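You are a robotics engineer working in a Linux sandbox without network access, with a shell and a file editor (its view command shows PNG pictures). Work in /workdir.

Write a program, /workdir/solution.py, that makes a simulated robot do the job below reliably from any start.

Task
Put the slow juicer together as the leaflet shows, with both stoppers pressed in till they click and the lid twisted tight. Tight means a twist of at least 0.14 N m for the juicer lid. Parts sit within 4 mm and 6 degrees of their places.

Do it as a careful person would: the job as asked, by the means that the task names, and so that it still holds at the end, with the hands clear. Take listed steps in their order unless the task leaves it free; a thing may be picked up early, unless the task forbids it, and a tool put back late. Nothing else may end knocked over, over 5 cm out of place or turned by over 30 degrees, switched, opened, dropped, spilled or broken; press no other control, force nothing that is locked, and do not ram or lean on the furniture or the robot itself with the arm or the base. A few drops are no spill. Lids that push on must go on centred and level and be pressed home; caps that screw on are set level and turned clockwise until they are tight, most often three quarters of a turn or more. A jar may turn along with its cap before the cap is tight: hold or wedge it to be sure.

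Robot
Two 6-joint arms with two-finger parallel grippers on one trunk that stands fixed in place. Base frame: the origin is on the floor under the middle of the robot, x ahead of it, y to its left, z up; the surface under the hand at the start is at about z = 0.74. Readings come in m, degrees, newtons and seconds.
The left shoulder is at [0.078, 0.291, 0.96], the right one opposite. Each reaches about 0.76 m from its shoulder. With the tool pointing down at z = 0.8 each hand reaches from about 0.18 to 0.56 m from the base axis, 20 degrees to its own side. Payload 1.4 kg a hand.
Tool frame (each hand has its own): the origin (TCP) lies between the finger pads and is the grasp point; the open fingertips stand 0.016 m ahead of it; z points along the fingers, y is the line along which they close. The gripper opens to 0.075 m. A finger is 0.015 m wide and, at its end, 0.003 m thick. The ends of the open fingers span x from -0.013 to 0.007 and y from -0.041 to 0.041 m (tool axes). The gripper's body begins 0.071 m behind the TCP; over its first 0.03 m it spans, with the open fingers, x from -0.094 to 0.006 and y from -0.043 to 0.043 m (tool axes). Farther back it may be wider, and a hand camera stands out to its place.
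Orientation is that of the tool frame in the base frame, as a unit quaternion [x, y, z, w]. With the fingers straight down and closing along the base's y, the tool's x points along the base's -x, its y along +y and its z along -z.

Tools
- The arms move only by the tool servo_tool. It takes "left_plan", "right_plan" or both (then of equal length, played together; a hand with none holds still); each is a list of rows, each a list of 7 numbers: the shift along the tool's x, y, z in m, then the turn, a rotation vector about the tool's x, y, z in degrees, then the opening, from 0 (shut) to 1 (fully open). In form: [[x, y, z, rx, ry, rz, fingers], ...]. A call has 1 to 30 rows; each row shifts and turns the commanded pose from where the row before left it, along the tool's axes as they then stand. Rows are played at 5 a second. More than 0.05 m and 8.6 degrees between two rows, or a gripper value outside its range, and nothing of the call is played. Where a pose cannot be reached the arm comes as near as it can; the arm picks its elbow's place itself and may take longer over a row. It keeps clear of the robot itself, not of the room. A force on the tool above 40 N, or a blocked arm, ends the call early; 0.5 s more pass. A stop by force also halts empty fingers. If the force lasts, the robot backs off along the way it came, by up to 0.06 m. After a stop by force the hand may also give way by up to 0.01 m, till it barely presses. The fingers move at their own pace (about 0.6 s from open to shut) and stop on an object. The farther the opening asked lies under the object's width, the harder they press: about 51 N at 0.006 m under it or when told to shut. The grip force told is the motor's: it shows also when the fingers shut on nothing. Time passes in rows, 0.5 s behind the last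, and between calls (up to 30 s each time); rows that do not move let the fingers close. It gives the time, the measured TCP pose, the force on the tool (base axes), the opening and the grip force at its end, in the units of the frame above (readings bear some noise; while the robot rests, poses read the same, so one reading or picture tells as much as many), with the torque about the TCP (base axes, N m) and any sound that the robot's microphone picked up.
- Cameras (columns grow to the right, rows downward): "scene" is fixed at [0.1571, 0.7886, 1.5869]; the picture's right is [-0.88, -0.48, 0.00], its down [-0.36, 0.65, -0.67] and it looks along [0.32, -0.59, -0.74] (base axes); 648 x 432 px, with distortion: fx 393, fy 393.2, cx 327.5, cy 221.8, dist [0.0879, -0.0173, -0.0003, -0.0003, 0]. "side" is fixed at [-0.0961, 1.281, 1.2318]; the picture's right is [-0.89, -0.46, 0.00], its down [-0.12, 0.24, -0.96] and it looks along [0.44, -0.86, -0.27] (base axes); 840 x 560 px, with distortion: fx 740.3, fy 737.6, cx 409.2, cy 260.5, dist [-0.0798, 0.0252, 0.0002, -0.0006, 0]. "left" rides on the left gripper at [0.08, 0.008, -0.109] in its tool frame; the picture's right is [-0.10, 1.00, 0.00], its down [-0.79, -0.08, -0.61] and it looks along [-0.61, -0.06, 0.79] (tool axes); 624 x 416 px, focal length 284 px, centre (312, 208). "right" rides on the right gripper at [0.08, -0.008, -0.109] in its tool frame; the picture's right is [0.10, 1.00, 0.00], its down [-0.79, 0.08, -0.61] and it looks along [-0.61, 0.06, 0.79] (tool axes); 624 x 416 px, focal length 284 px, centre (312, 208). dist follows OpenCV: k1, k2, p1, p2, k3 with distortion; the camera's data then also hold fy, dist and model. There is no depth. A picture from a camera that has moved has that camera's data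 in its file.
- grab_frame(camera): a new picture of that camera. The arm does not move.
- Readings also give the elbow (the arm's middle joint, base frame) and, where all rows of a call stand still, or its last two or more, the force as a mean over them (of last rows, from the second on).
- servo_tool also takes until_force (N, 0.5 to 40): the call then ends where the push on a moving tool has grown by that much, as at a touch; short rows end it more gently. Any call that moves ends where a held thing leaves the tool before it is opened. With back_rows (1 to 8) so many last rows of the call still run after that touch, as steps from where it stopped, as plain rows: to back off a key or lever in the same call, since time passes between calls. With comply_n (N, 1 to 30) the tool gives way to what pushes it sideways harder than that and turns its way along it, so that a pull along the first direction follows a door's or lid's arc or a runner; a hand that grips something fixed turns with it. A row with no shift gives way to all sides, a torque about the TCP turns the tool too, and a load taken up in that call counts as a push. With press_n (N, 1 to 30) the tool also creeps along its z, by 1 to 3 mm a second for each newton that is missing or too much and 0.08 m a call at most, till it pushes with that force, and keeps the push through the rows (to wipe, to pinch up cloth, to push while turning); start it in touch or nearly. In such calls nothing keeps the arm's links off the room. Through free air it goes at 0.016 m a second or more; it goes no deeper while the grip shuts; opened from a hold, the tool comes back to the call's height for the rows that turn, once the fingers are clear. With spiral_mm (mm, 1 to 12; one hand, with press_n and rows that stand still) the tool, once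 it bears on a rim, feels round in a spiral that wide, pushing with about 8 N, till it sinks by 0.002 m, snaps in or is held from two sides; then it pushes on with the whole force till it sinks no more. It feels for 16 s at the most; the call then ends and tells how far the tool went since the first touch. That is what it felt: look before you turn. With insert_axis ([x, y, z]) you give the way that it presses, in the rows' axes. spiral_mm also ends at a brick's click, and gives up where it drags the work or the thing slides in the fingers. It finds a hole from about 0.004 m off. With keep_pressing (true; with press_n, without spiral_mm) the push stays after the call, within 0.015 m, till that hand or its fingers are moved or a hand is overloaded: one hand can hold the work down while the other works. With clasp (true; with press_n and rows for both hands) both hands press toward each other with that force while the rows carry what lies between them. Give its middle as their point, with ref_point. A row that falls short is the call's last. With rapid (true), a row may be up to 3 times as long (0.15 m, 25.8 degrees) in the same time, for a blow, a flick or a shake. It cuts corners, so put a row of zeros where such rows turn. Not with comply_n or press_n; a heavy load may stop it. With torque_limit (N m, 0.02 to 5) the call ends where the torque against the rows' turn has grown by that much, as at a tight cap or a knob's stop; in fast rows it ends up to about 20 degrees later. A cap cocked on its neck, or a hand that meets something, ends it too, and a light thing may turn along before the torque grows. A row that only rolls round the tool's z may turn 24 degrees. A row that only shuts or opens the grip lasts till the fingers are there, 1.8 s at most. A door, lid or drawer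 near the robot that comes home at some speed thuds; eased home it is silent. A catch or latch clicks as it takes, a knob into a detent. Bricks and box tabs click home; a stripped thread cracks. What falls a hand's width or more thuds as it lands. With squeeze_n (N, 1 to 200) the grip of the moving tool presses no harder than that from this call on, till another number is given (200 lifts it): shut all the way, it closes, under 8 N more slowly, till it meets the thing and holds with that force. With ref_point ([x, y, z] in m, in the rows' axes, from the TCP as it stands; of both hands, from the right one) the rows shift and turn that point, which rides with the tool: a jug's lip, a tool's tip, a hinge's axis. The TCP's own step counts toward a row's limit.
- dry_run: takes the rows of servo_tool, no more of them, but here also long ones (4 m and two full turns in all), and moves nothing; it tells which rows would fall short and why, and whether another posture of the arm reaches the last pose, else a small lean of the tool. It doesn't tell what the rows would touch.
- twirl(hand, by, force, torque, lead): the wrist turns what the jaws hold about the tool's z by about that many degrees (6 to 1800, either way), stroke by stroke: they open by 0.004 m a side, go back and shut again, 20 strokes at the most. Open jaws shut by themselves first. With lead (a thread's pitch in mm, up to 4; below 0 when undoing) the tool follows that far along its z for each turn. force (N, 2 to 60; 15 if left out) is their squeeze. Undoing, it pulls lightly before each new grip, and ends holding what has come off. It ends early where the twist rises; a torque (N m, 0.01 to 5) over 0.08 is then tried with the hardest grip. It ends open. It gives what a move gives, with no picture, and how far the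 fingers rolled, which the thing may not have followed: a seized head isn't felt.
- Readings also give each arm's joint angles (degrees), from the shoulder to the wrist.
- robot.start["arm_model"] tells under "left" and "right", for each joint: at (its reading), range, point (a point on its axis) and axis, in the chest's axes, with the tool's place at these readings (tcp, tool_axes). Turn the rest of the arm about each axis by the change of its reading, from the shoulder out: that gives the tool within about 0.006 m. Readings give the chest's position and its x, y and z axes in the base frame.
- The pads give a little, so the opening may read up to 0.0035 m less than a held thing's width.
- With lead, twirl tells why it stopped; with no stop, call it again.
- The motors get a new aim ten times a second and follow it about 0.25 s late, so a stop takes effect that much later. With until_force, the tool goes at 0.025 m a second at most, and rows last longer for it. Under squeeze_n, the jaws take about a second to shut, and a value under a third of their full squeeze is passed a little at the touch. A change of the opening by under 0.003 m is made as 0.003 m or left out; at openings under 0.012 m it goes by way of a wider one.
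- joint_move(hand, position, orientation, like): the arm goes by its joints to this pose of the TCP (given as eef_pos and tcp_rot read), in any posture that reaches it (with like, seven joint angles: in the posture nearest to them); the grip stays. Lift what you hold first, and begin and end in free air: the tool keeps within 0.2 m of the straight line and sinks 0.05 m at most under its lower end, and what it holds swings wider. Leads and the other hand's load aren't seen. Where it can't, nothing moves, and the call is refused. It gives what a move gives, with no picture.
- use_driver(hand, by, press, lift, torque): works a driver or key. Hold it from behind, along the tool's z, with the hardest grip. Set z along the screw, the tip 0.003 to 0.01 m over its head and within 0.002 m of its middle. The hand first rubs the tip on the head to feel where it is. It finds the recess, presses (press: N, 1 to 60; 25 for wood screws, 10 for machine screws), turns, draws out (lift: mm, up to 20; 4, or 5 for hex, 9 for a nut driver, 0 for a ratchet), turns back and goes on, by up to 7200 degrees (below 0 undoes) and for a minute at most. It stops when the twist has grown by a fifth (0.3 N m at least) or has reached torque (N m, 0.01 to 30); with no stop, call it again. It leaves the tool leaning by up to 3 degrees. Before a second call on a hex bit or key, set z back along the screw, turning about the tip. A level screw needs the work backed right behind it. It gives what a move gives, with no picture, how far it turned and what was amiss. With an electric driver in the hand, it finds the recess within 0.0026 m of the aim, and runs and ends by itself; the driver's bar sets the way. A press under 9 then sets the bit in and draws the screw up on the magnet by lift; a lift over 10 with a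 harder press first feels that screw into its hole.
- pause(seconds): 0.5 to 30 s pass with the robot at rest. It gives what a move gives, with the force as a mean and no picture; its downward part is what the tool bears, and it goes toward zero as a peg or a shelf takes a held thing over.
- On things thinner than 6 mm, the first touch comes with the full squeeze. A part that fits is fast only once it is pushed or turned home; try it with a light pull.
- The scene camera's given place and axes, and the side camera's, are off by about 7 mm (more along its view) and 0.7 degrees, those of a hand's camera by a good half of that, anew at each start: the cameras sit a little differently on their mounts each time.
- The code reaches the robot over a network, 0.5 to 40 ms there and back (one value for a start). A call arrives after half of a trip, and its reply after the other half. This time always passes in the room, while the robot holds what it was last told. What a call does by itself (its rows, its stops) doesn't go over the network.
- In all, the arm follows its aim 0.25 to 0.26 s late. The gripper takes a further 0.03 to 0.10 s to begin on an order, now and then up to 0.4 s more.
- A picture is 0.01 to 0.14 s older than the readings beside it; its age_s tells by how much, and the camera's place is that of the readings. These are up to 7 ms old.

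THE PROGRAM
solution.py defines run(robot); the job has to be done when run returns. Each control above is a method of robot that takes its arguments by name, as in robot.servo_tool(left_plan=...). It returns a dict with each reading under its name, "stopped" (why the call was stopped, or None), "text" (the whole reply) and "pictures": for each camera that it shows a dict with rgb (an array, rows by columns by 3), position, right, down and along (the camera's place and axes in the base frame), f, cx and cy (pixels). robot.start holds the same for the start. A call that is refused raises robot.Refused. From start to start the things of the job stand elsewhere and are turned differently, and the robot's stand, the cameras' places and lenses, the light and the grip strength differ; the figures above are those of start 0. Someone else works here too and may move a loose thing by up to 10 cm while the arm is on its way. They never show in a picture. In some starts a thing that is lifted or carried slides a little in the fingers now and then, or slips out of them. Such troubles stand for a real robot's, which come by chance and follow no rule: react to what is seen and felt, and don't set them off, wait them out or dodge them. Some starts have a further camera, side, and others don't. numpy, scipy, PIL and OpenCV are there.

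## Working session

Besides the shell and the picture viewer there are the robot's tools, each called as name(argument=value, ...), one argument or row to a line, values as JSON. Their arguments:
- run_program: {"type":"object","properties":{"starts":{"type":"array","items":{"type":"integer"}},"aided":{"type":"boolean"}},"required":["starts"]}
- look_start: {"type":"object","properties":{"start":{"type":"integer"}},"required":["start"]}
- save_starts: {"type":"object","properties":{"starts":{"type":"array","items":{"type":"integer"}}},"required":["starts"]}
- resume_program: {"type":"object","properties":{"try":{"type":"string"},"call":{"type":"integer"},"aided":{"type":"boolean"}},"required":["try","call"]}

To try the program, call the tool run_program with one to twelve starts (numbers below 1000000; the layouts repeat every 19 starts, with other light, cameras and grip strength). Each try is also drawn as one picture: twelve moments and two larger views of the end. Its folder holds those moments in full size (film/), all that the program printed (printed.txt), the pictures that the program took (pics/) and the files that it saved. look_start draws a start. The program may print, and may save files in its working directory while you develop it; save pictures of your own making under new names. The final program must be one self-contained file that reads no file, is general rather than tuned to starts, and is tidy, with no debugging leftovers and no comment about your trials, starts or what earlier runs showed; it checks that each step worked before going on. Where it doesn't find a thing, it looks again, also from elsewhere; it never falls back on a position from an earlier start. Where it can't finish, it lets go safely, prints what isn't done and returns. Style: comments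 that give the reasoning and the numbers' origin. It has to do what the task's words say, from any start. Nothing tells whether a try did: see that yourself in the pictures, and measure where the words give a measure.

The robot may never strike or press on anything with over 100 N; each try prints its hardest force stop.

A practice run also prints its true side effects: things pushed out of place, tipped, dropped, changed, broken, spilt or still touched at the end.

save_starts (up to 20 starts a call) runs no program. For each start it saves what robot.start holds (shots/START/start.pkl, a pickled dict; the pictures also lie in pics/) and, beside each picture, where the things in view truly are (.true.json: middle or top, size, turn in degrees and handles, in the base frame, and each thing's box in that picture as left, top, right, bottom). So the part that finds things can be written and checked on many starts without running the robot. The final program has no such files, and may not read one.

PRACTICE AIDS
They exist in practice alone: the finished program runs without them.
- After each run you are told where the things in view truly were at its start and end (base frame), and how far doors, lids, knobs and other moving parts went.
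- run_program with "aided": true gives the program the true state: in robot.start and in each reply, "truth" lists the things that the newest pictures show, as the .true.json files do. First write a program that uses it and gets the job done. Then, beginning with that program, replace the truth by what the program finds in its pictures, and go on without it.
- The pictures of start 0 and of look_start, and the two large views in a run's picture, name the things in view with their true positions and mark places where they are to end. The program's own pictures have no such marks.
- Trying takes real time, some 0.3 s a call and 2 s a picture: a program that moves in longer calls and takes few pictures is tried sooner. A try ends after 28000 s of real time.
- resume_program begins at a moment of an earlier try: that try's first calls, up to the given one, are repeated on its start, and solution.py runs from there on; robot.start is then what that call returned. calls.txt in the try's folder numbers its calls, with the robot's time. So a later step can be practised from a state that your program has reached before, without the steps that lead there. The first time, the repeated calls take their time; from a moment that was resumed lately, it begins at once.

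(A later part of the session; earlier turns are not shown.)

```bash
cd /workdir && cat src/g_plan.py
```

```text
# ---------------------------------------------------------------------------
# Choosing hand and grip. The arms are short for this table, so most grips have to be tilted.
# ---------------------------------------------------------------------------

TILTS = np.arange(-30, 86, 5) * DEG
HEADINGS = np.arange(0, 360, 10) * DEG
PAD, PAD_RADIUS = np.array([-2, 0, 9]) * MM, 7.5 * MM  # the largest circle on a fingertip, in tool axes
Grip = namedtuple("Grip", "tool width cost")  # the tool's pose in the part's axes, at heading 0


def has_fallen(part):
    return lean_of(part.pose()) > 20 * DEG


def grips_for(part, tilts=TILTS):
    holds = part.step.holds if part.step else RING_HOLDS
    if has_fallen(part):
        holds = holds + FALLEN_HOLDS.get(part.name, [])
    # After a failure, grips between the grid's angles and dearer ones get their chance.
    grips, random = [], np.random.default_rng(part.failures)
    twist, tip = random.uniform(-1, 1, 2) * [5 * DEG, 2.5 * DEG] * (part.failures > 0)
    for rank, (width, lowest, wall, past) in enumerate(np.array(holds) * MM):
        for offset in sorted({-wall, wall}):
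            for tilt in tilts + tip:
                height = lowest + PAD_RADIUS * (abs(np.cos(tilt)) + abs(np.sin(tilt)))
                if abs(tilt) > 90 * DEG:  # the part's top may be on the table
                    height = min(height, part.shape.height - 11 * MM)
                tool = turn(Z, twist) @ tool_at(past, offset, height, 0, tilt) @ shift(*-PAD)
                # At about 25 degrees the camera has a good view of both the part and what lies below it.
                cost = rank + ((tilt - 25 * DEG) / (40 * DEG)) ** 2
                grips.append(Grip(tool, width, cost + random.uniform(0, min(1.5 * part.failures, 4))))
    return grips


def opening_for(grip, spare):
    return min(grip.width + 2 * spare, FULL_GAP)


def stance_costs(hand, part, pose, grips, rise, spare, any_yaw=False):
    """Cost of taking or leaving the part at this pose, for each grip and heading; infinite where it can't be.

    The hand has to fit there open by spare a side, to back off, and to rise with the part. It had better have
    room to spare, a straight wrist and a camera that sees the part."""
    itself = [] if any_yaw else [(part.shape, pose)]
    costs = np.full((len(grips), len(HEADINGS)), np.inf)
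    tools = pose @ turn(Z, HEADINGS) @ np.array([grip.tool for grip in grips])[:, None]
    widths = np.array([grip.width for grip in grips])
    for grip in {grip.width: grip for grip in grips}.values():
        g, h = np.nonzero((widths == grip.width)[:, None] & (hand.joints_for(tools)[1] > 0))
        room, gap = np.full(len(g), np.inf), np.full(len(g), np.inf)
        moves = [(backed_off, distance * MM) for distance in (0, 12, 28, 50)]
        moves += [(raised, height) for height in np.linspace(rise, 0, int(rise / 0.03) + 1, endpoint=False)]
        for move, distance in moves:
            if not len(g):
                break
            q, joint_room = hand.joints_for(move(tools[g, h], distance))
            if move is raised:
                free = hand.clearance(q, grip.width, skip=[part], later=True)
            else:
                free = hand.clearance(q, opening_for(grip, spare), skip=[part], extra=itself, later=True)
            room, gap = np.minimum(room, joint_room), np.minimum(gap, free)
            keep = (room > 0) & (gap > 1 * MM)
            g, h, room, gap = g[keep], h[keep], room[keep], gap[keep]
        swivel = hand.joints_for(tools[g, h])[0][:, 4:] - [np.pi / 2, 0]
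        middle = apply(pose, apply(grip.tool, PAD) * [0, 0, 1])
        blind = hand.world.hidden(middle, (tools[g, h] @ hand.mount)[:, :3, 3], part)
        costs[g, h] = 3 * np.exp(-room / (4 * DEG)) + 6 * np.exp(-gap / (2.5 * MM))
        costs[g, h] += 0.3 * (swivel ** 2).sum(1) + 3 * blind
    return costs


def seat_of(part):
    """The part's final pose. Only base and bowl have a yaw that counts."""
    support = part.world.parts[part.step.support]
    seat = support.pose() @ shift(part.step.x * MM, 0, part.step.z * MM)
    if part.name == "sieve" and support.done:  # the sieve has more play than its cup, so it can take up half of that one's
        seat = shift(*-offset_of(support)[:2] / 2) @ seat
    return seat


def offset_of(part):
    """Where the part's foot is from its seat, in the room's axes."""
    return part.pose()[:3, 3] - seat_of(part)[:3, 3]


def lift_for(part):
    """How far the part has to go straight up to be free."""
    offset = offset_of(part)
    return max(0.04, (part.step.over + 15) * MM - offset[Z]) if norm(offset[:2]) < 0.02 else 0.04


def spare_for(part):
    """How far the open fingers stay off a part that they are to take; less where there is little room."""
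    return 5 * MM if norm(offset_of(part)[:2]) < 0.02 else 9 * MM


def stuck(part):
    """Whether the part is centred on its seat and may be partly pushed or screwed on."""
    offset = offset_of(part)
    return (lean_of(part.pose()) < STICKING.get(part.name, 0) * DEG and norm(offset[:2]) < 4 * MM
            and offset[Z] < (part.step.rest + 4) * MM)


def free_spots(part, count):
    """Places on the table where the part has room, those first that both hands reach well."""
    world, spots = part.world, []
    taken = [footprint(apply(pose, shape.skin)) for shape, pose in world.things(part)] + world.reserved
    for x in np.arange(0.22, 0.66, 0.02):
        for y in np.arange(-0.56, 0.57, 0.02):
            room = min(-cv2.pointPolygonTest(outline, (x, y), True) for outline in taken) - part.shape.radius
            if room > 12 * MM and cv2.pointPolygonTest(world.table, (x, y), True) > 0.5 * part.shape.radius:
                awkward = sorted(abs(norm(hand.shoulder[:2] - (x, y)) - 0.4) for hand in world.arms)
                spots.append((awkward[0] + 0.5 * awkward[1] - 2 * min(room, 0.06), x, y))
    chosen = []
    for _, *spot in sorted(spots):
        if len(chosen) < count and all(norm(np.subtract(spot, other)) > 0.05 for other in chosen):
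            chosen.append(spot)
    return [shift(*spot, TABLE) @ turn(Z, yaw_of(seat_of(part))) for spot in chosen]


class Carry(namedtuple("Carry", "cost hand grip heading yaw spot aside", defaults=[(0, 0)])):
    """Taking a part at a heading in its own axes, and leaving it turned by yaw on a spot, or else on its seat."""

    def grasp(self, part):
        return part.pose() @ turn(Z, self.heading) @ self.grip.tool

    def goal(self, part):
        return shift(*self.aside) @ (seat_of(part) if self.spot is None else self.spot) @ turn(Z, self.yaw)

    def height(self, part):
        return part.pose()[Z, 3] - self.goal(part)[Z, 3]

    def tool(self, part, height):
        """The tool's pose that puts the part, as it now lies in the hand, this far over the goal."""
        return raised(self.goal(part), height) @ inv(part.pose()) @ self.hand.pose()


def carries(part, grips, takes, leaves, spot=None):
    """The cheapest carry for each yaw, given each hand's stance costs at the two ends."""
    best, own = [], np.array([[grip.cost] for grip in grips])
    for k, yaw in enumerate(HEADINGS):
        total = own + np.array(takes) + np.roll(leaves, -k, -1)
        a, g, h = np.unravel_index(total.argmin(), total.shape)
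        best.append(Carry(total[a, g, h], part.world.arms[a], grips[g], HEADINGS[h], yaw, spot))
    return best


def cheapest(options):
    if not options:
        raise NoWay("there is no room")
    return min(options, key=lambda option: option.cost)


def seat_costs(part, grips):
    pose = raised(seat_of(part), 6 * MM * (part.name == "seal"))  # on its last bit, the fingers may brush the bowl's rim
    return np.array([stance_costs(hand, part, pose, grips, (part.step.over + 15) * MM, 5 * MM) for hand in part.world.arms])


def plan_carry(part):
    """The carry to the seat or, if there is no good one, to a spot from which there is."""
    grips, hands, stride = grips_for(part), part.world.arms, part.step.period // 10
    seat = seat_costs(part, grips)
    here = [stance_costs(hand, part, part.pose(), grips, lift_for(part), spare_for(part)) for hand in hands]
    if part.name in TWISTED:  # the more headings a grip has on the seat, the fewer strokes it takes
        seat += 20 / np.maximum(np.isfinite(seat).sum(-1, keepdims=True) - 1, 0.1)
    # A part that is taken as it lies is less well known in the hand, so it had better be stood on the table first.
    best = cheapest(carries(part, grips, here, seat + 20 * has_fallen(part))[::stride])
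    own = np.array([[grip.cost] for grip in grips])
    second_carry = 3  # what one more carry is worth, in the units of the stance costs
    if stuck(part) or np.isfinite(best.cost) and best.cost < (own + here).min() + (own + seat).min() + second_carry:
        return best
    for spot in free_spots(part, 10):
        there = [stance_costs(hand, part, spot, grips, 0.04, 9 * MM, any_yaw=True) for hand in hands]
        onward = np.array([carry.cost for carry in carries(part, grips, there, seat)])
        for k, carry in enumerate(carries(part, grips, here, there, spot)):
            best = cheapest([best, carry._replace(cost=carry.cost + np.roll(onward, k)[::stride].min() + second_carry)])
    return plan_tumble(part) if has_fallen(part) and np.isinf(best.cost) else best


def plan_tumble(part):
    """For a fallen part that can't be set up from where it lies: the carry that lays it so that it can be."""
    grips, options = grips_for(part, np.arange(-175, 180, 10) * DEG), []

    def costs(pose):
        return np.array([stance_costs(hand, part, pose, grips, 0.04, 9 * MM) for hand in part.world.arms])

    here = costs(part.pose())
    for upright in free_spots(part, 2) if np.isfinite(here).any() else ():
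        setting_up = np.array([[grip.cost] for grip in grips]) + costs(upright).min(-1, keepdims=True)
        for stance, angle in product(sorted(part.shape.falls, key=lean_of)[:3], HEADINGS[::6]):
            spot = upright @ turn(Z, angle) @ stance
            there = costs(spot)
            carry = cheapest(carries(part, grips, here, there, spot)[::1 if len(part.shape.yaws) == 1 else 18])
            # From upside down it may take a second such carry.
            again = 30 if lean_of(stance) < lean_of(part.pose()) - 20 * DEG else np.inf
            options.append(carry._replace(cost=carry.cost + min((there + setting_up).min(), again)))
    return cheapest(options)


def plan_aside(part):
    """The carry to any free spot."""
    grips, hands = grips_for(part), part.world.arms
    here = [stance_costs(hand, part, part.pose(), grips, 0.04, 9 * MM) for hand in hands]
    options = []
    for spot in free_spots(part, 4):
        there = [stance_costs(hand, part, spot, grips, 0.04, 9 * MM, any_yaw=True) for hand in hands]
        options += carries(part, grips, here, there, spot)
    return cheapest(options)


def plan_way_out(part, carry, origin):
    """The carry that leaves a held part on the table, with the grip as it is."""
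    grip = carry.grip._replace(tool=inv(part.pose()) @ carry.hand.pose())
    spots = free_spots(part, 10) + [origin] * bool(abs(origin[Z, 3] - TABLE) < 2 * MM and lean_of(origin) < 2 * DEG)
    costs = np.array([stance_costs(carry.hand, part, spot, [grip], 0.04, 5 * MM)[0] for spot in spots])
    if not np.isfinite(costs).any():
        raise NoWay(f"there is no place to put the {part.name} down")
    s, h = np.unravel_index(costs.argmin(), costs.shape)
    return carry._replace(spot=spots[s], yaw=HEADINGS[h])
```

```bash
cd /workdir && cat src/k_run.py
```

```text
# ---------------------------------------------------------------------------
# The job.
# ---------------------------------------------------------------------------

def seated(part):
    """The task allows 4 mm and 6 degrees; the rest is for what the pictures may be off."""
    pose = inv(seat_of(part)) @ part.pose()
    twist = abs(wrap(yaw_of(pose), part.step.period * DEG)) * (part.step.period >= 180)
    return norm(pose[:3, 3]) < 3.5 * MM and max(lean_of(pose), twist) < 5 * DEG


def judge(part):
    """Notes whether a part that has just been seen is in its place. From then on it goes along with its support."""
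    if part.name not in FELT and seated(part):
        part.done = True
        if part.parent is None:
            part.put(part.pose(), SEATED, part.world.parts[part.step.support])


def move(part, carry):
    """One carry, to the seat or to another place on the table."""
    origin = part.pose()
    take(part, carry)
    try:
        if stuck(part):
            finish(part, carry._replace(yaw=yaw_of(inv(seat_of(part)) @ part.pose())))
        else:
            bring(part, carry)
    except Lost:
        raise
    except Trouble:
        part.failures += 1
        if part.parent is carry.hand and not stuck(part):
            carry = plan_way_out(part, carry, origin)
            bring(part, carry)
    let_go(part, carry)
    carry.hand.back_off(50 * MM)
    if part.failures > 1 and carry.spot is not None:  # it may not stand the way it seems to
        relocate(part)
    elif not part.done:
        inspect(carry.hand, part)
        judge(part)
        part.failures += carry.spot is None and not part.done


def release(hand, lower):
    """Gets rid of the load after all else has failed; if it is still held, only once it rests on something."""
    part = hand.load
    with suppress(Trouble):
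        if lower:
            height = apply(part.pose(), part.shape.skin)[:, Z].min() - TABLE
            descend(part, Carry(0, hand, None, 0, 0, raised(part.pose(), -height)), 0)
    part.put(part.pose(), IN_HAND)
    hand.load = None
    hand.fingers(min(hand.gap + 10 * MM, FULL_GAP))


def make_room(part):
    """Moves the nearest loose part aside, if it is so near that it may be in the fingers' way."""
    skin = apply(part.pose(), part.shape.skin)
    gaps = {other: other.shape.distance(apply(inv(other.pose()), skin)).min() for other in part.world.known_parts()
            if other.step and other.parent is None and other is not part}
    if min(gaps.values(), default=1) < 0.04:
        with suppress(Trouble):
            persist(min(gaps, key=gaps.get), plan_aside, 2)


def persist(part, plan, tries=12):
    """Carries a part by that plan till it is in its place, or aside. Mishaps that may repeat count as failures."""
    for _ in range(tries):
        before = part.pose()
        try:
            move(part, plan(part))
            if plan is plan_aside:
                return
        except Trouble as trouble:
            holders = [hand for hand in part.world.arms if hand.load]
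            for hand in holders:
                release(hand, not isinstance(trouble, Lost))
            if holders or isinstance(trouble, Lost) and not spotted(part):
                relocate(part)
            if holders or isinstance(trouble, Lost):
                judge(part)
            else:
                with suppress(Trouble):
                    moved_parts(part.world)
            part.failures += not holders and norm((part.pose() - before)[:3, 3]) < 0.01
            if isinstance(trouble, NoWay) and plan is plan_carry and part.failures > 1:
                make_room(part)
        if part.done:
            return
    raise Trouble(f"the {part.name} doesn't get into its place")


def run(robot):
    world = World(robot)
    try:
        survey(world)
        bring_within_reach(world)
        for name in STEPS:
            persist(world.parts[name], plan_carry)
    except Trouble as trouble:
        print(f"Giving up, as {trouble}. Not done:", ", ".join(name for name in STEPS if not world.parts[name].done))
    for hand in world.arms:
        with suppress(Trouble):
            go_to(hand, *PARKED)
```

```bash
cd /workdir && cat src/i_job.py
```

```text
# ---------------------------------------------------------------------------
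# Taking, carrying and leaving a part.
# ---------------------------------------------------------------------------

# How far a part may shift as the fingers shut or open, and between two looks on its seat.
IN_HAND, SEATED = spread(1.5, 1.5, 1.5, 1.5), spread(1, 1, 1, 1)


def confirm(hand, part):
    """Updates a standing part's pose from the hand's camera, which may also show that it has gone."""
    fit = hand.look(part)
    if fit.support > 15 and not fit.good and fit.quality < 0.38:  # any edges at all: a bare place gives up to 0.31
        raise Lost(f"the {part.name} isn't where it was")


def inspect(hand, part):
    """Finds how a part has come to rest, from other sides if the hand's first picture shows too little of it."""
    world, others = part.world, look_round(part, part.pose(), 0.14, 3)
    fits = (world.study(view, part) for view in chain([world.view(hand.name)], others))
    if not any(fit.good and fit.support > 20 for fit in fits):
        raise Lost(f"the {part.name} isn't where it was put")


def confirm_held(hand, part):
    """Updates a held part's pose. It may have slid a good way, or out of the fingers."""
    if hand.gap < 1.2 * MM:  # the thinnest wall reads 2.5 mm
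        raise Dropped(f"the {part.name} isn't in the fingers")
    if not hand.look(part).good:
        hand.world.fit_part(hand.world.view(hand.name), part, 7)


def approach(part, carry, spare):
    """Brings the open hand to where it is to grip."""
    hand = carry.hand
    if not np.isfinite(carry.cost):
        raise NoWay(f"no hand can take the {part.name} to its place")
    go_to(hand.other, *PARKED)
    hand.opening = opening_for(carry.grip, spare)
    hand.travel(hand.joints_for(backed_off(carry.grasp(part), 50 * MM))[0])
    # Someone may move the part up to the last moment, so there is a look before each move and before the grip.
    confirm(hand, part)
    check_table(hand)
    for distances in (24,), (9, 0):
        for distance in distances:
            hand.steer(backed_off(carry.grasp(part), distance * MM))
        confirm(hand, part)
    if hand.line_up(carry.grasp(part), 1.5 * MM) > 4 * MM:
        raise Trouble(f"the {hand.name} hand doesn't get to the {part.name}")


def shut_on(part, carry, squeeze):
    hand, opening = carry.hand, carry.hand.opening
    hand.fingers(0, squeeze_n=squeeze)
    if hand.gap > carry.grip.width + 3 * MM:  # a light squeeze can't drag the fingertips over the table
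        hand.slide(raised(carry.grasp(part), 1.5 * MM))
    if hand.gap < 1.2 * MM or not -4 * MM < hand.gap - carry.grip.width < 5 * MM:  # the pads give by up to 3.5 mm
        hand.fingers(opening)
        raise Lost(f"the fingers have missed the {part.name}")


def take(part, carry):
    hand = carry.hand
    approach(part, carry, spare_for(part))
    shut_on(part, carry, part.step.squeeze)
    part.put(part.pose(), IN_HAND, hand)
    hand.load = part


def descend(part, carry, rest):
    """Lowers the held part to that height over its goal. False if it is held up sooner.

    The force reading is mostly friction, so a touch is told by the tool staying behind. In steps of 6 mm the
    soft arm then presses with some 10 N."""
    start, end = carry.height(part), rest - 1.5 * MM
    for height in np.linspace(start, end, int(np.ceil(abs(start - end) / (6 * MM))) + 1)[1:]:
        carry.hand.slide(carry.tool(part, height))
        if carry.height(part) > height + 4 * MM:
            carry.hand.wiggle()
            if carry.height(part) > height + 4 * MM:
                break
    confirm_held(carry.hand, part)
    return carry.height(part) < rest + 2.5 * MM and lean_of(inv(carry.goal(part)) @ part.pose()) < 8 * DEG


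# Where a part is tried if it is held up on a rim, in mm ahead of and beside where its seat is seen.
# The fits leave up to 2 mm across the camera's view and twice that along it.
TRIES = [(0, 0)] + sorted(((0.9 * i, 1.8 * j) for i in range(-6, 7) for j in (-1, 0, 1) if (i + j) % 2 == 0),
                          key=lambda place: np.hypot(place[0] / 2, place[1]))[:15]


def bring(part, carry):
    """Lifts the held part, carries it to its goal and lowers it there; on its seat, also pushes or turns it home."""
    hand, step = carry.hand, part.step
    over, entry, rest = np.array([step.over, step.entry, step.rest] if carry.spot is None else [20, 3, 0]) * MM
    hand.back_off(lift_for(part), raised)
    confirm_held(hand, part)
    hand.travel(hand.joints_for(carry.tool(part, over + 15 * MM))[0])
    confirm_held(hand, part)
    check_table(hand)
    hand.steer(carry.tool(part, entry + 11 * MM))
    pushes = 0
    for ahead, beside in np.array(TRIES) * MM:
        x, y = hand.pose()[:2, Y]
        attempt = carry._replace(aside=(ahead * y + beside * x, beside * y - ahead * x))
        hand.steer(attempt.tool(part, entry + 7 * MM))
        confirm_held(hand, part)
        if hand.line_up(attempt.tool(part, entry + 3 * MM), 1 * MM, level=True) > 5 * MM:
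            break  # something holds the hand off
        if not descend(part, attempt, rest):
            entry = min(entry, carry.height(part))
            part.world.shake()
        elif carry.spot is not None or finish(part, carry):
            return
        else:
            pushes += 1
        hand.back_off(6 * MM, raised)
        if pushes == 3:  # then the grip is more likely at fault than the place
            break
    raise Trouble(f"the {part.name} doesn't go down")


def let_go(part, carry):
    hand, pose = carry.hand, part.pose()
    hand.relax()
    hand.fingers(opening_for(carry.grip, 5 * MM))
    hand.load = None
    if carry.spot is None:
        part.world.shake()
        lean = max(1.5, 1 * MM / part.shape.ball()[1] / DEG)  # on a small part, a millimetre is several degrees
        part.put(pose, spread(1.5, 2.5, lean, 1.5), part.world.parts[part.step.support], SEATED)
    elif lean_of(carry.spot) > 20 * DEG:
        part.put(pose, 3 * LYING, play=LYING)
    else:
        part.put(shift(*pose[:2, 3], TABLE) @ turn(Z, yaw_of(pose)), spread(2, 0.15, 0.15, 2), play=STANDING)


# ---------------------------------------------------------------------------
# The parts that need more than setting down.
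# ---------------------------------------------------------------------------

def push_seal_home(part, carry):
    """The seal is tight all the way down the shaft. Pushed off its middle it cocks, so it stays in the grip."""
    hand = carry.hand
    hand.fingers(0, squeeze_n=30)
    if hand.gap < 22 * MM:  # it is squashed flat unless it is on the shaft
        hand.fingers(0, squeeze_n=part.step.squeeze)
        return False
    for force in 6, 10, 14, 20, 26, 32:
        hand.slide(carry.tool(part, max(carry.height(part) - 8 * MM, 0)), pace=4 * MM, push=(0, 0, -force))
        if hand.force[Z] > 25:  # the most that a push fit takes
            break
    hand.fingers(0, squeeze_n=12)  # now it can swivel between the pads, and the push lays it flat on the bowl's floor
    return True


def click_stopper(part, carry):
    """Pushed straight down, a spout tips the bowl from 11 N on. So the push leans toward the bowl's foot, and
    the sideways share comes first, as it has to take up the bowl's play."""
    world, hand = part.world, carry.hand
    clicks, inward = world.clicks, unit((world.parts["bowl"].pose() - seat_of(part))[:3, 3] * [1, 1, 0])
    for across, down in (8, 4), (10, 11), (11, 16), (13, 21), (16, 26), (19, 32):
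        hand.slide(carry.tool(part, 0), pace=3 * MM, push=across * inward - [0, 0, down])
        part.done = world.clicks > clicks
        if part.done or norm(hand.force) > 30:
            break
    return part.done


def strokes(part, carry, stride, push, count):
    """Turns the held part clockwise under a light push and yields at each stride; regrips where the arm ends."""
    hand = carry.hand
    grasp = inv(shift(*part.pose()[:3, 3])) @ hand.pose()
    part.put(part.pose(), IN_HAND, part.world.parts[part.step.support])

    def tool(angle):
        return shift(*part.pose()[:3, 3]) @ turn(Z, -angle) @ grasp

    def farthest(angle, way):
        """The angle up to which the hand can turn that way, with some room left for new estimates."""
        angles = angle + way * np.arange(2, 41) * 5 * DEG
        q, room = hand.joints_for(tool(angles))
        free = (room > 3 * DEG) & (hand.clearance(q, opening_for(carry.grip, 5 * MM)) > 1 * MM)
        return np.r_[angle, angles][np.cumprod(free).sum()]

    first = 0
    for _ in range(count):
        last = farthest(first, 1)
        angles = np.linspace(first, last, int(np.ceil((last - first) / stride)) + 1)
        for angle, advance in zip(angles, np.diff(angles, prepend=first)):
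            hand.slide(tool(angle), push=(0, 0, -push))
            part.turned += advance
            yield
        hand.relax()
        hand.fingers(opening_for(carry.grip, 5 * MM))
        first = farthest(last, -1)
        hand.play(hand.aim_for(tool(last + (first - last) * share)) for share in eased((last - first) / (5 * DEG)))
        hand.look(part)
        hand.line_up(tool(first), 1.5 * MM)
        hand.fingers(0, squeeze_n=part.step.squeeze)


def key_auger(part, carry):
    """The auger's socket is a hexagon: it drops onto the shaft once in 60 degrees."""
    hand, top = carry.hand, carry.hand.pose()[Z, 3]
    grasp = part.pose()[:3, 3] - hand.pose()[:3, 3]
    for _ in strokes(part, carry, 7 * DEG, 6, 4):
        if hand.pose()[Z, 3] < top - 4 * MM:
            part.put(raised(part.pose(), hand.pose()[Z, 3] + grasp[Z] - part.pose()[Z, 3]), IN_HAND, hand)
            carry = carry._replace(yaw=yaw_of(inv(seat_of(part)) @ part.pose()))
            descend(part, carry, 0)
            hand.slide(carry.tool(part, 0), push=(0, 0, -10))
            return True
    raise Trouble("the auger doesn't drop onto the shaft")


def tighten_lid(part, carry):
    """The thread runs at under 0.1 N m for half a turn and then ends hard.

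    Beyond that the fingers slip on the chute and tip the bowl, hence the short strides and the stop at once."""
    hand, binding = carry.hand, 0
    for _ in strokes(part, carry, 8 * DEG, 3, 10):
        twist = hand.torque + np.cross(hand.pose()[:3, 3] - part.pose()[:3, 3], hand.force)
        # The 0.14 N m asked for, and the joints' friction of up to 0.15 N m that the reading may include.
        hard = twist[Z] > 0.38
        if hard and part.turned > 135 * DEG:
            part.done = True
            return True
        binding = binding + 1 if hard else 0
        if binding == 3:
            raise Trouble("the lid binds before the end of its thread")
    raise Trouble("the lid doesn't get tight")


FINISH = {"seal": push_seal_home, "auger": key_auger, "pulp stopper": click_stopper, "juice stopper": click_stopper,
          "lid": tighten_lid}
FELT = ("pulp stopper", "juice stopper", "lid")  # a picture can't tell that these are home


def finish(part, carry):
    """Pushes or turns a part home if it needs that. False if it doesn't go in here."""
    if part.name in FINISH:
        if not FINISH[part.name](part, carry):
            return False
        # Under such a load the arm bends by up to a centimetre, which its readings don't show.
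        height = 0 if part.done else max(offset_of(part)[Z], 0)
        part.put(raised(seat_of(part), height), IN_HAND, carry.hand)
    return True
```

```bash
cd /workdir && cat src/e_world.py src/h_look.py
```

```text
# ---------------------------------------------------------------------------
# What is known: one Kalman filter over the errors of arms and cameras and the poses of all parts.
# ---------------------------------------------------------------------------

STANDING, LYING = spread(1, 0.15, 0.15, 1), spread(1, 1, 1, 1)  # doubt about a part upright on the table, and otherwise


class Part:
    """A thing whose pose is reckoned from the table, from the hand that holds it, or from the base."""

    def __init__(self, world, name):
        self.world, self.name = world, name
        self.shape = SHAPES["stopper" if "stopper" in name else name]
        self.state = world.enlarge(np.zeros(6), STANDING)
        self.known, self.parent, self.rest, self.play = False, None, np.eye(4), STANDING
        self.failures, self.turned, self.done = 0, 0.0, False
        self.missed = 0  # pictures in a row that should have shown it and didn't
        self.step = STEPS.get(name)

    def pose(self, state=None):
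        own = self.rest @ nudge((self.world.state if state is None else state)[..., self.state])
        return own if self.parent is None else self.parent.pose(state) @ own

    def squash(self):
        """The rubber seal goes oval between the fingers. Taken for round, it would seem 2 mm farther off."""
        if self.name != "seal" or self.parent not in self.world.arms:
            return np.eye(3)
        closing, width = (inv(self.pose()) @ self.parent.pose())[:3, Y], self.parent.gap + 0.4 * MM  # the pads give
        return np.eye(3) - (1 - width / (2 * self.shape.radius)) * np.outer(closing, closing)

    def put(self, pose, doubt, parent=None, play=None):
        """Starts afresh from this pose. Play is how far the part may have shifted between two looks."""
        self.known, self.parent, self.missed = True, parent, 0
        self.rest = pose if parent is None else inv(parent.pose()) @ pose
        self.play = doubt if play is None else play
        self.world.forget(self.state, 0, doubt)
        self.world.state[self.state] = 0


class World:
    # The share of a shape's edges that a picture has to confirm, and what it may where the thing isn't.
    GOOD, GOOD_IN_SHADE, BARE = 0.33, 0.52, 0.22

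    def __init__(self, robot):
        self.robot, self.state, self.covariance = robot, np.zeros(0), np.zeros((0, 0))
        self.arms = [Hand(self, "left"), Hand(self, "right")]
        self.room_cameras = {name: self.enlarge(np.zeros(6), spread(7, 12, 0.7, 0.7))
                             for name in ("scene", "side") if name in robot.start["pictures"]}
        self.parts = {name: Part(self, name) for name in ["base", "leaflet", *STEPS]}
        self.base = self.parts["base"]
        self.fixtures = [(SHAPES["stand"], shift(z=TABLE))]
        self.table = None  # an outline within which there surely is table
        self.reserved = []  # outlines on the table that have to stay free
        self.clicks = 0

    def enlarge(self, mean, doubt):
        start = len(self.state)
        self.state = np.r_[self.state, mean]
        self.covariance = np.pad(self.covariance, (0, len(mean)))
        self.covariance[start:, start:] = np.diag(doubt ** 2)
        return np.arange(start, len(self.state))

    def forget(self, indices, keep, doubt):
        """Scales what is known about these states and adds new doubt."""
        self.covariance[indices] *= keep
        self.covariance[:, indices] *= keep
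        self.covariance[indices, indices] += doubt ** 2

    def shake(self):
        """Work on the juicer shifts the parts in it, which have a millimetre or two of play."""
        for part in self.parts.values():
            self.forget(part.state, 1, part.done * spread(0.8, 0, 0, 0.8))

    def follow(self, arm, q):
        """An arm's local error fades as its joints move; 10 degrees is a guess at how fast."""
        keep, local = np.exp(-norm(q - arm.q_seen) / (10 * DEG)), arm.state[Arm.LOCAL]
        self.state[local] *= keep
        self.forget(local, keep, Arm.SPREAD[Arm.LOCAL] * np.sqrt(1 - keep ** 2))
        arm.q_seen = q

    def known_parts(self):
        return [part for part in self.parts.values() if part.known]

    def things(self, *without):
        return self.fixtures + [(part.shape, part.pose()) for part in self.known_parts() if part not in without]

    def hidden(self, point, eyes, part):
        """For each eye, whether other things hide this point of the part. A shaft within it doesn't count."""
        scene = [(shape, shift(*-point) @ pose) for shape, pose in self.things(part)]
        depth = cast_scene(scene, unit(eyes - point))[:, 0]
        return (depth > 15 * MM) & (depth < norm(eyes - point, axis=1))

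    def view(self, camera, picture=None):
        view = View(picture or self.robot.grab_frame(camera=camera)["pictures"][camera])
        view.name, view.arm = camera, next((arm for arm in self.arms if arm.name == camera), None)
        if view.arm:
            view.q, view.gap = view.arm.q, view.arm.gap
            view.cover_hand(view.arm.mount @ nudge(self.state[view.arm.state[Arm.MOUNT]]), view.gap)
        for arm in self.arms:
            places, radii = arm.balls(arm.q)
            count = len(LINK_BALLS) if arm is view.arm else len(radii)
            view.cover_balls(apply(inv(self.camera(view)), places[:count]), radii[:count])
        return view

    def camera(self, view, state=None):
        state = self.state if state is None else state
        if view.arm is None:
            return view.given @ nudge(state[..., self.room_cameras[view.name]])
        return view.arm.true_links(view.q, state)[-1] @ view.arm.mount @ nudge(state[..., view.arm.state[Arm.MOUNT]])

    def linearise(self, pose_for):
        """A pose that depends on the state, and its step per change of the state."""
        poses = pose_for(self.state + 1e-6 * np.eye(len(self.state) + 1, len(self.state), -1))
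        return poses[0], step_between(poses[0], poses[1:]).T / 1e-6

    def absorb(self, pose_for, fit, gate=np.inf):
        """Kalman update with a fitted pose, twice over as the first errors are large. False if it jars."""
        before = self.state
        for _ in range(2):
            pose, rates = self.linearise(pose_for)
            surprise = step_between(pose, fit.pose) + fit.step + rates @ (self.state - before)
            weight = inv(rates @ self.covariance @ rates.T + fit.noise)
            fit.jar = surprise @ weight @ surprise
            if fit.jar > gate:
                self.state = before
                return False
            gain = self.covariance @ rates.T @ weight
            self.state = before + gain @ surprise
        self.covariance -= gain @ rates @ self.covariance
        self.covariance = (self.covariance + self.covariance.T) / 2
        return True

    def scene(self, view, without=None):
        to_camera = inv(self.camera(view))
        return [(shape, to_camera @ pose) for shape, pose in self.things(without)]

    def fit_fingers(self, view):
        def pose_for(state):
            return inv(view.arm.mount @ nudge(state[..., view.arm.state[Arm.MOUNT]]))

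        pose, rates = self.linearise(pose_for)
        fit = Fit(lambda at, _: Edges.of_fingers(view, at, view.gap), pose, rates @ self.covariance @ rates.T)
        if fit.quality > self.GOOD:
            self.absorb(pose_for, fit, 30)
        return fit

    def fit_part(self, view, part, loose=0, shaded=False):
        """Looks for a part near where it is thought to be; it may have shifted by loose times its play.

        In deep shade the paints can't be trusted, and any edge has to do."""
        def pose_for(state):
            return inv(self.camera(view, state)) @ part.pose(state)

        def edges_at(pose, spacing):
            return Edges.of_shape(view, part.shape, part.squash(), pose, others, spacing, shaded)

        if view.arm:
            self.follow(view.arm, view.q)
        others = self.scene(view, part)
        pose, rates = self.linearise(pose_for)
        doubt = rates @ self.covariance @ rates.T + np.diag((spread(0.3, 0.3, 0.3, 0.3) + loose * part.play) ** 2)
        fit = Fit(edges_at, pose, doubt)
        # In a wide search a few edge points match something by chance, so they have to match all the better.
        chance = 3 / max(fit.support, 1) if loose > 1 else 0
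        fit.good = fit.quality > (self.GOOD_IN_SHADE if shaded else self.GOOD) + chance
        if fit.good and not self.absorb(pose_for, fit, 25):
            fit.good = False
            if loose:
                self.forget(part.state, 1, loose * part.play)
                fit.good = self.absorb(pose_for, fit, 40)
        return fit

    def study(self, view, watched=None):
        """Updates everything from one picture, the largest landmarks first. Returns the watched part's fit."""
        to_camera = inv(self.camera(view))

        def size(part):
            middle, radius = part.shape.ball()
            middle = apply(to_camera @ part.pose(), middle)
            off_axis = np.arccos(unit(middle)[Z]) - np.arcsin(min(radius / norm(middle), 1))
            return radius / norm(middle) * (off_axis < 50 * DEG) * (0.3 if part.name in FAINT else 1)

        for part in sorted(self.known_parts(), key=size, reverse=True):
            if part is not watched and size(part) > (0.02 if view.arm else 0):
                fit = self.fit_part(view, part)
                if fit.support > (25 if view.arm else 8):
                    part.missed = 0 if fit.good else part.missed + (fit.quality < self.BARE)
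        fit = None
        for loose, shaded in ((1, False), (3, False), (0, True)) if watched else ():
            fit = self.fit_part(view, watched, loose, shaded)
            if fit.good:
                watched.missed = 0
                break
        return fit


FAINT = ("juice cup", "bowl", "leaflet")  # poor landmarks: clear, or only roughly measured

# ---------------------------------------------------------------------------
# Looking round.
# ---------------------------------------------------------------------------

# Poses of the left hand (x, y, z, heading, tilt) from which its camera sees its half of the table from several
# sides; the right hand's are their mirror images. All are at the start's height, well over the parts.
SURVEY = [(0.22, 0.18, 1.01, 10, 10), (0.28, 0.12, 1.0, 50, -5), (0.25, 0.34, 1.01, 30, 5), (0.3, 0.36, 1.0, -65, 0),
          (0.24, 0.47, 1.01, -30, 20), (0.4, 0.4, 1.01, -30, 25), (0.46, 0.25, 1.03, 10, 25), (0.46, 0.1, 1.05, -20, 28)]
# Bold things are sought first: they calibrate the arms, and what they explain can't mislead the later searches.
SEARCH_ORDER = ["base", "hopper", "screen", "pulp cup", "pusher", "auger", "sieve", "lid", "pulp stopper",
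                "juice stopper", "seal", "cage", "bowl", "leaflet", "juice cup"]
SURE = 0.42  # fit quality: the right part gives 0.45 to 0.7, a similar one in its place up to 0.4


def go_to(hand, *pose):
    goal = hand.posture(*pose)
    if hand.length(hand.q, goal) > 0.03:
        hand.travel(goal)


def room_views(world):
    return [world.view(name) for name in world.room_cameras]


def look_round(part, pose, distance, count):
    """Yields pictures from different sides of where the part may be, taken with an empty hand from about that far."""
    world, target, options = part.world, apply(pose, part.shape.ball()[0]), []
    grids = np.meshgrid(HEADINGS, np.arange(-10, 51, 10) * DEG, distance * np.array([1, 1.3, 1.7]))
    heading, tilt, far = (grid.ravel() for grid in grids)
    tools = tool_at(*target, heading, tilt) @ shift(0.33 * far - 0.044, 0, -far)  # between fingertips and picture's rim
    for hand in world.arms:
        (q, room), eyes = hand.joints_for(tools), (tools @ hand.mount)[:, :3, 3]
        costs = far / distance + abs(tilt - 10 * DEG) + 0.5 * hand.length(hand.q, q)
        costs += 2 * world.hidden(apply(pose, (0, 0, part.shape.height)), eyes, part)
        usable = np.flatnonzero(room > 3 * DEG)
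        for i in usable[hand.clearance(q[usable], hand.opening, later=True) > 0.025] if len(usable) else ():
            options.append([costs[i], hand, q[i], unit(eyes[i] - target)])
    for _ in range(count if options else 0):
        _, hand, q, side = min(options, key=lambda option: option[0])
        for option in options:
            option[0] += 3 * np.exp(-norm(option[3] - side) / 0.3) + 0.3 * (option[1] is not hand)
        try:
            go_to(hand.other, *PARKED)
            hand.travel(q)
        except NoWay:
            continue
        yield world.view(hand.name)


def tour(world):
    """Pictures of the whole table from all cameras."""
    for hand in world.arms:
        hand.opening = 4 * MM  # nearly shut, the fingers hide least
        go_to(hand, *PARKED)
    views = room_views(world)
    for hand in world.arms:
        for pose in SURVEY:
            go_to(hand, *pose)
            views.append(world.view(hand.name))
        go_to(hand, *PARKED)
    return views


def studied(world, views):
    for view in views:
        world.study(view)
        yield view


def seek(part, views, area, fallen=False, guesses=()):
    """Looks again for a part that isn't known: closer at the likeliest places, each time content with less."""
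    world, views = part.world, list(views)
    for needed in SURE, 0.37, 0.32:
        for _, pose in likely_poses(part, views, area, fallen)[:1 if needed == SURE else 2]:
            views += studied(world, look_round(part, pose, 0.17, 2))
        if find(part, views, likely_poses(part, views, area, fallen) + list(guesses), needed):
            return
        if area is not WHOLE_TABLE:
            area = WHOLE_TABLE
            views += studied(world, tour(world))
    raise Trouble(f"the {part.name} is nowhere to be seen")


def survey(world):
    for hand in world.arms:
        world.fit_fingers(world.view(hand.name, world.robot.start["pictures"][hand.name]))
    views, parts = tour(world), [world.parts[name] for name in SEARCH_ORDER]
    for part in parts:
        if not find(part, views, likely_poses(part, views, WHOLE_TABLE), SURE) and part is world.base:
            seek(part, views, WHOLE_TABLE)
    for part in parts:
        if part.step and not part.known and not find(part, views, likely_poses(part, views, WHOLE_TABLE), SURE):
            seek(part, views, WHOLE_TABLE)
    world.table = footprint(np.vstack([apply(part.pose(), part.shape.skin) for part in parts if part.step]))


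def around(part):
    return part.pose()[:2, 3] + [[-0.16], [0.16]]  # a part is moved by 10 cm at the most, and few roll farther


def spotted(part):
    """Tries to find a part that may have been moved without moving an arm, as it may be right by a hand."""
    world, missed, part.known = part.world, part.missed, False
    views = room_views(world) + [world.view(hand.name) for hand in world.arms]
    found = find(part, views, likely_poses(part, views, around(part)) + [(0.5, part.pose())], SURE)
    part.known, part.missed = True, 0 if found else missed
    return found


def relocate(part):
    """Looks all round for a part that has been moved or dropped. Both hands have to be empty."""
    world, last, part.known = part.world, part.pose(), False
    for hand in world.arms:
        hand.back_off(TABLE + 0.15 - hand.pose()[Z, 3])
    # It may have stayed where it was or, over the juicer, have sunk onto its seat.
    over_seat, guesses = part.step and norm(offset_of(part)[:2]) < 0.03, [(0.5, last)]
    if over_seat:
        guesses += [(0.5, shift(z=-offset_of(part)[Z]) @ last), (0.5, seat_of(part))]
    views = list(studied(world, look_round(part, last if over_seat else shift(*last[:2, 3], TABLE), 0.22, 4)))
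    seek(part, views + room_views(world), around(part), part.step is not None, guesses)


def moved_parts(world):
    """Finds anew what the room cameras miss on the table. Returns the parts that have gone elsewhere."""
    for view in room_views(world):
        world.study(view)
    moved = []
    for part in world.known_parts():
        if part.missed and part.parent is None:
            before, empty_handed = part.pose(), not any(hand.load for hand in world.arms)
            if not spotted(part) and part.missed > 2 and empty_handed and part.name != "leaflet":
                relocate(part)
                raise Trouble(f"the {part.name} had to be looked for")
            moved += [part] * bool(norm((part.pose() - before)[:3, 3]) > 0.01)
    return moved


def check_table(hand):
    """Someone may move any loose thing while an arm is on its way. That spoils the plan if it is near the hand."""
    for part in moved_parts(hand.world):
        if norm((part.pose() - hand.pose())[:2, 3]) < 0.15 + part.shape.radius:
            raise Trouble(f"the {part.name} has been moved")
```

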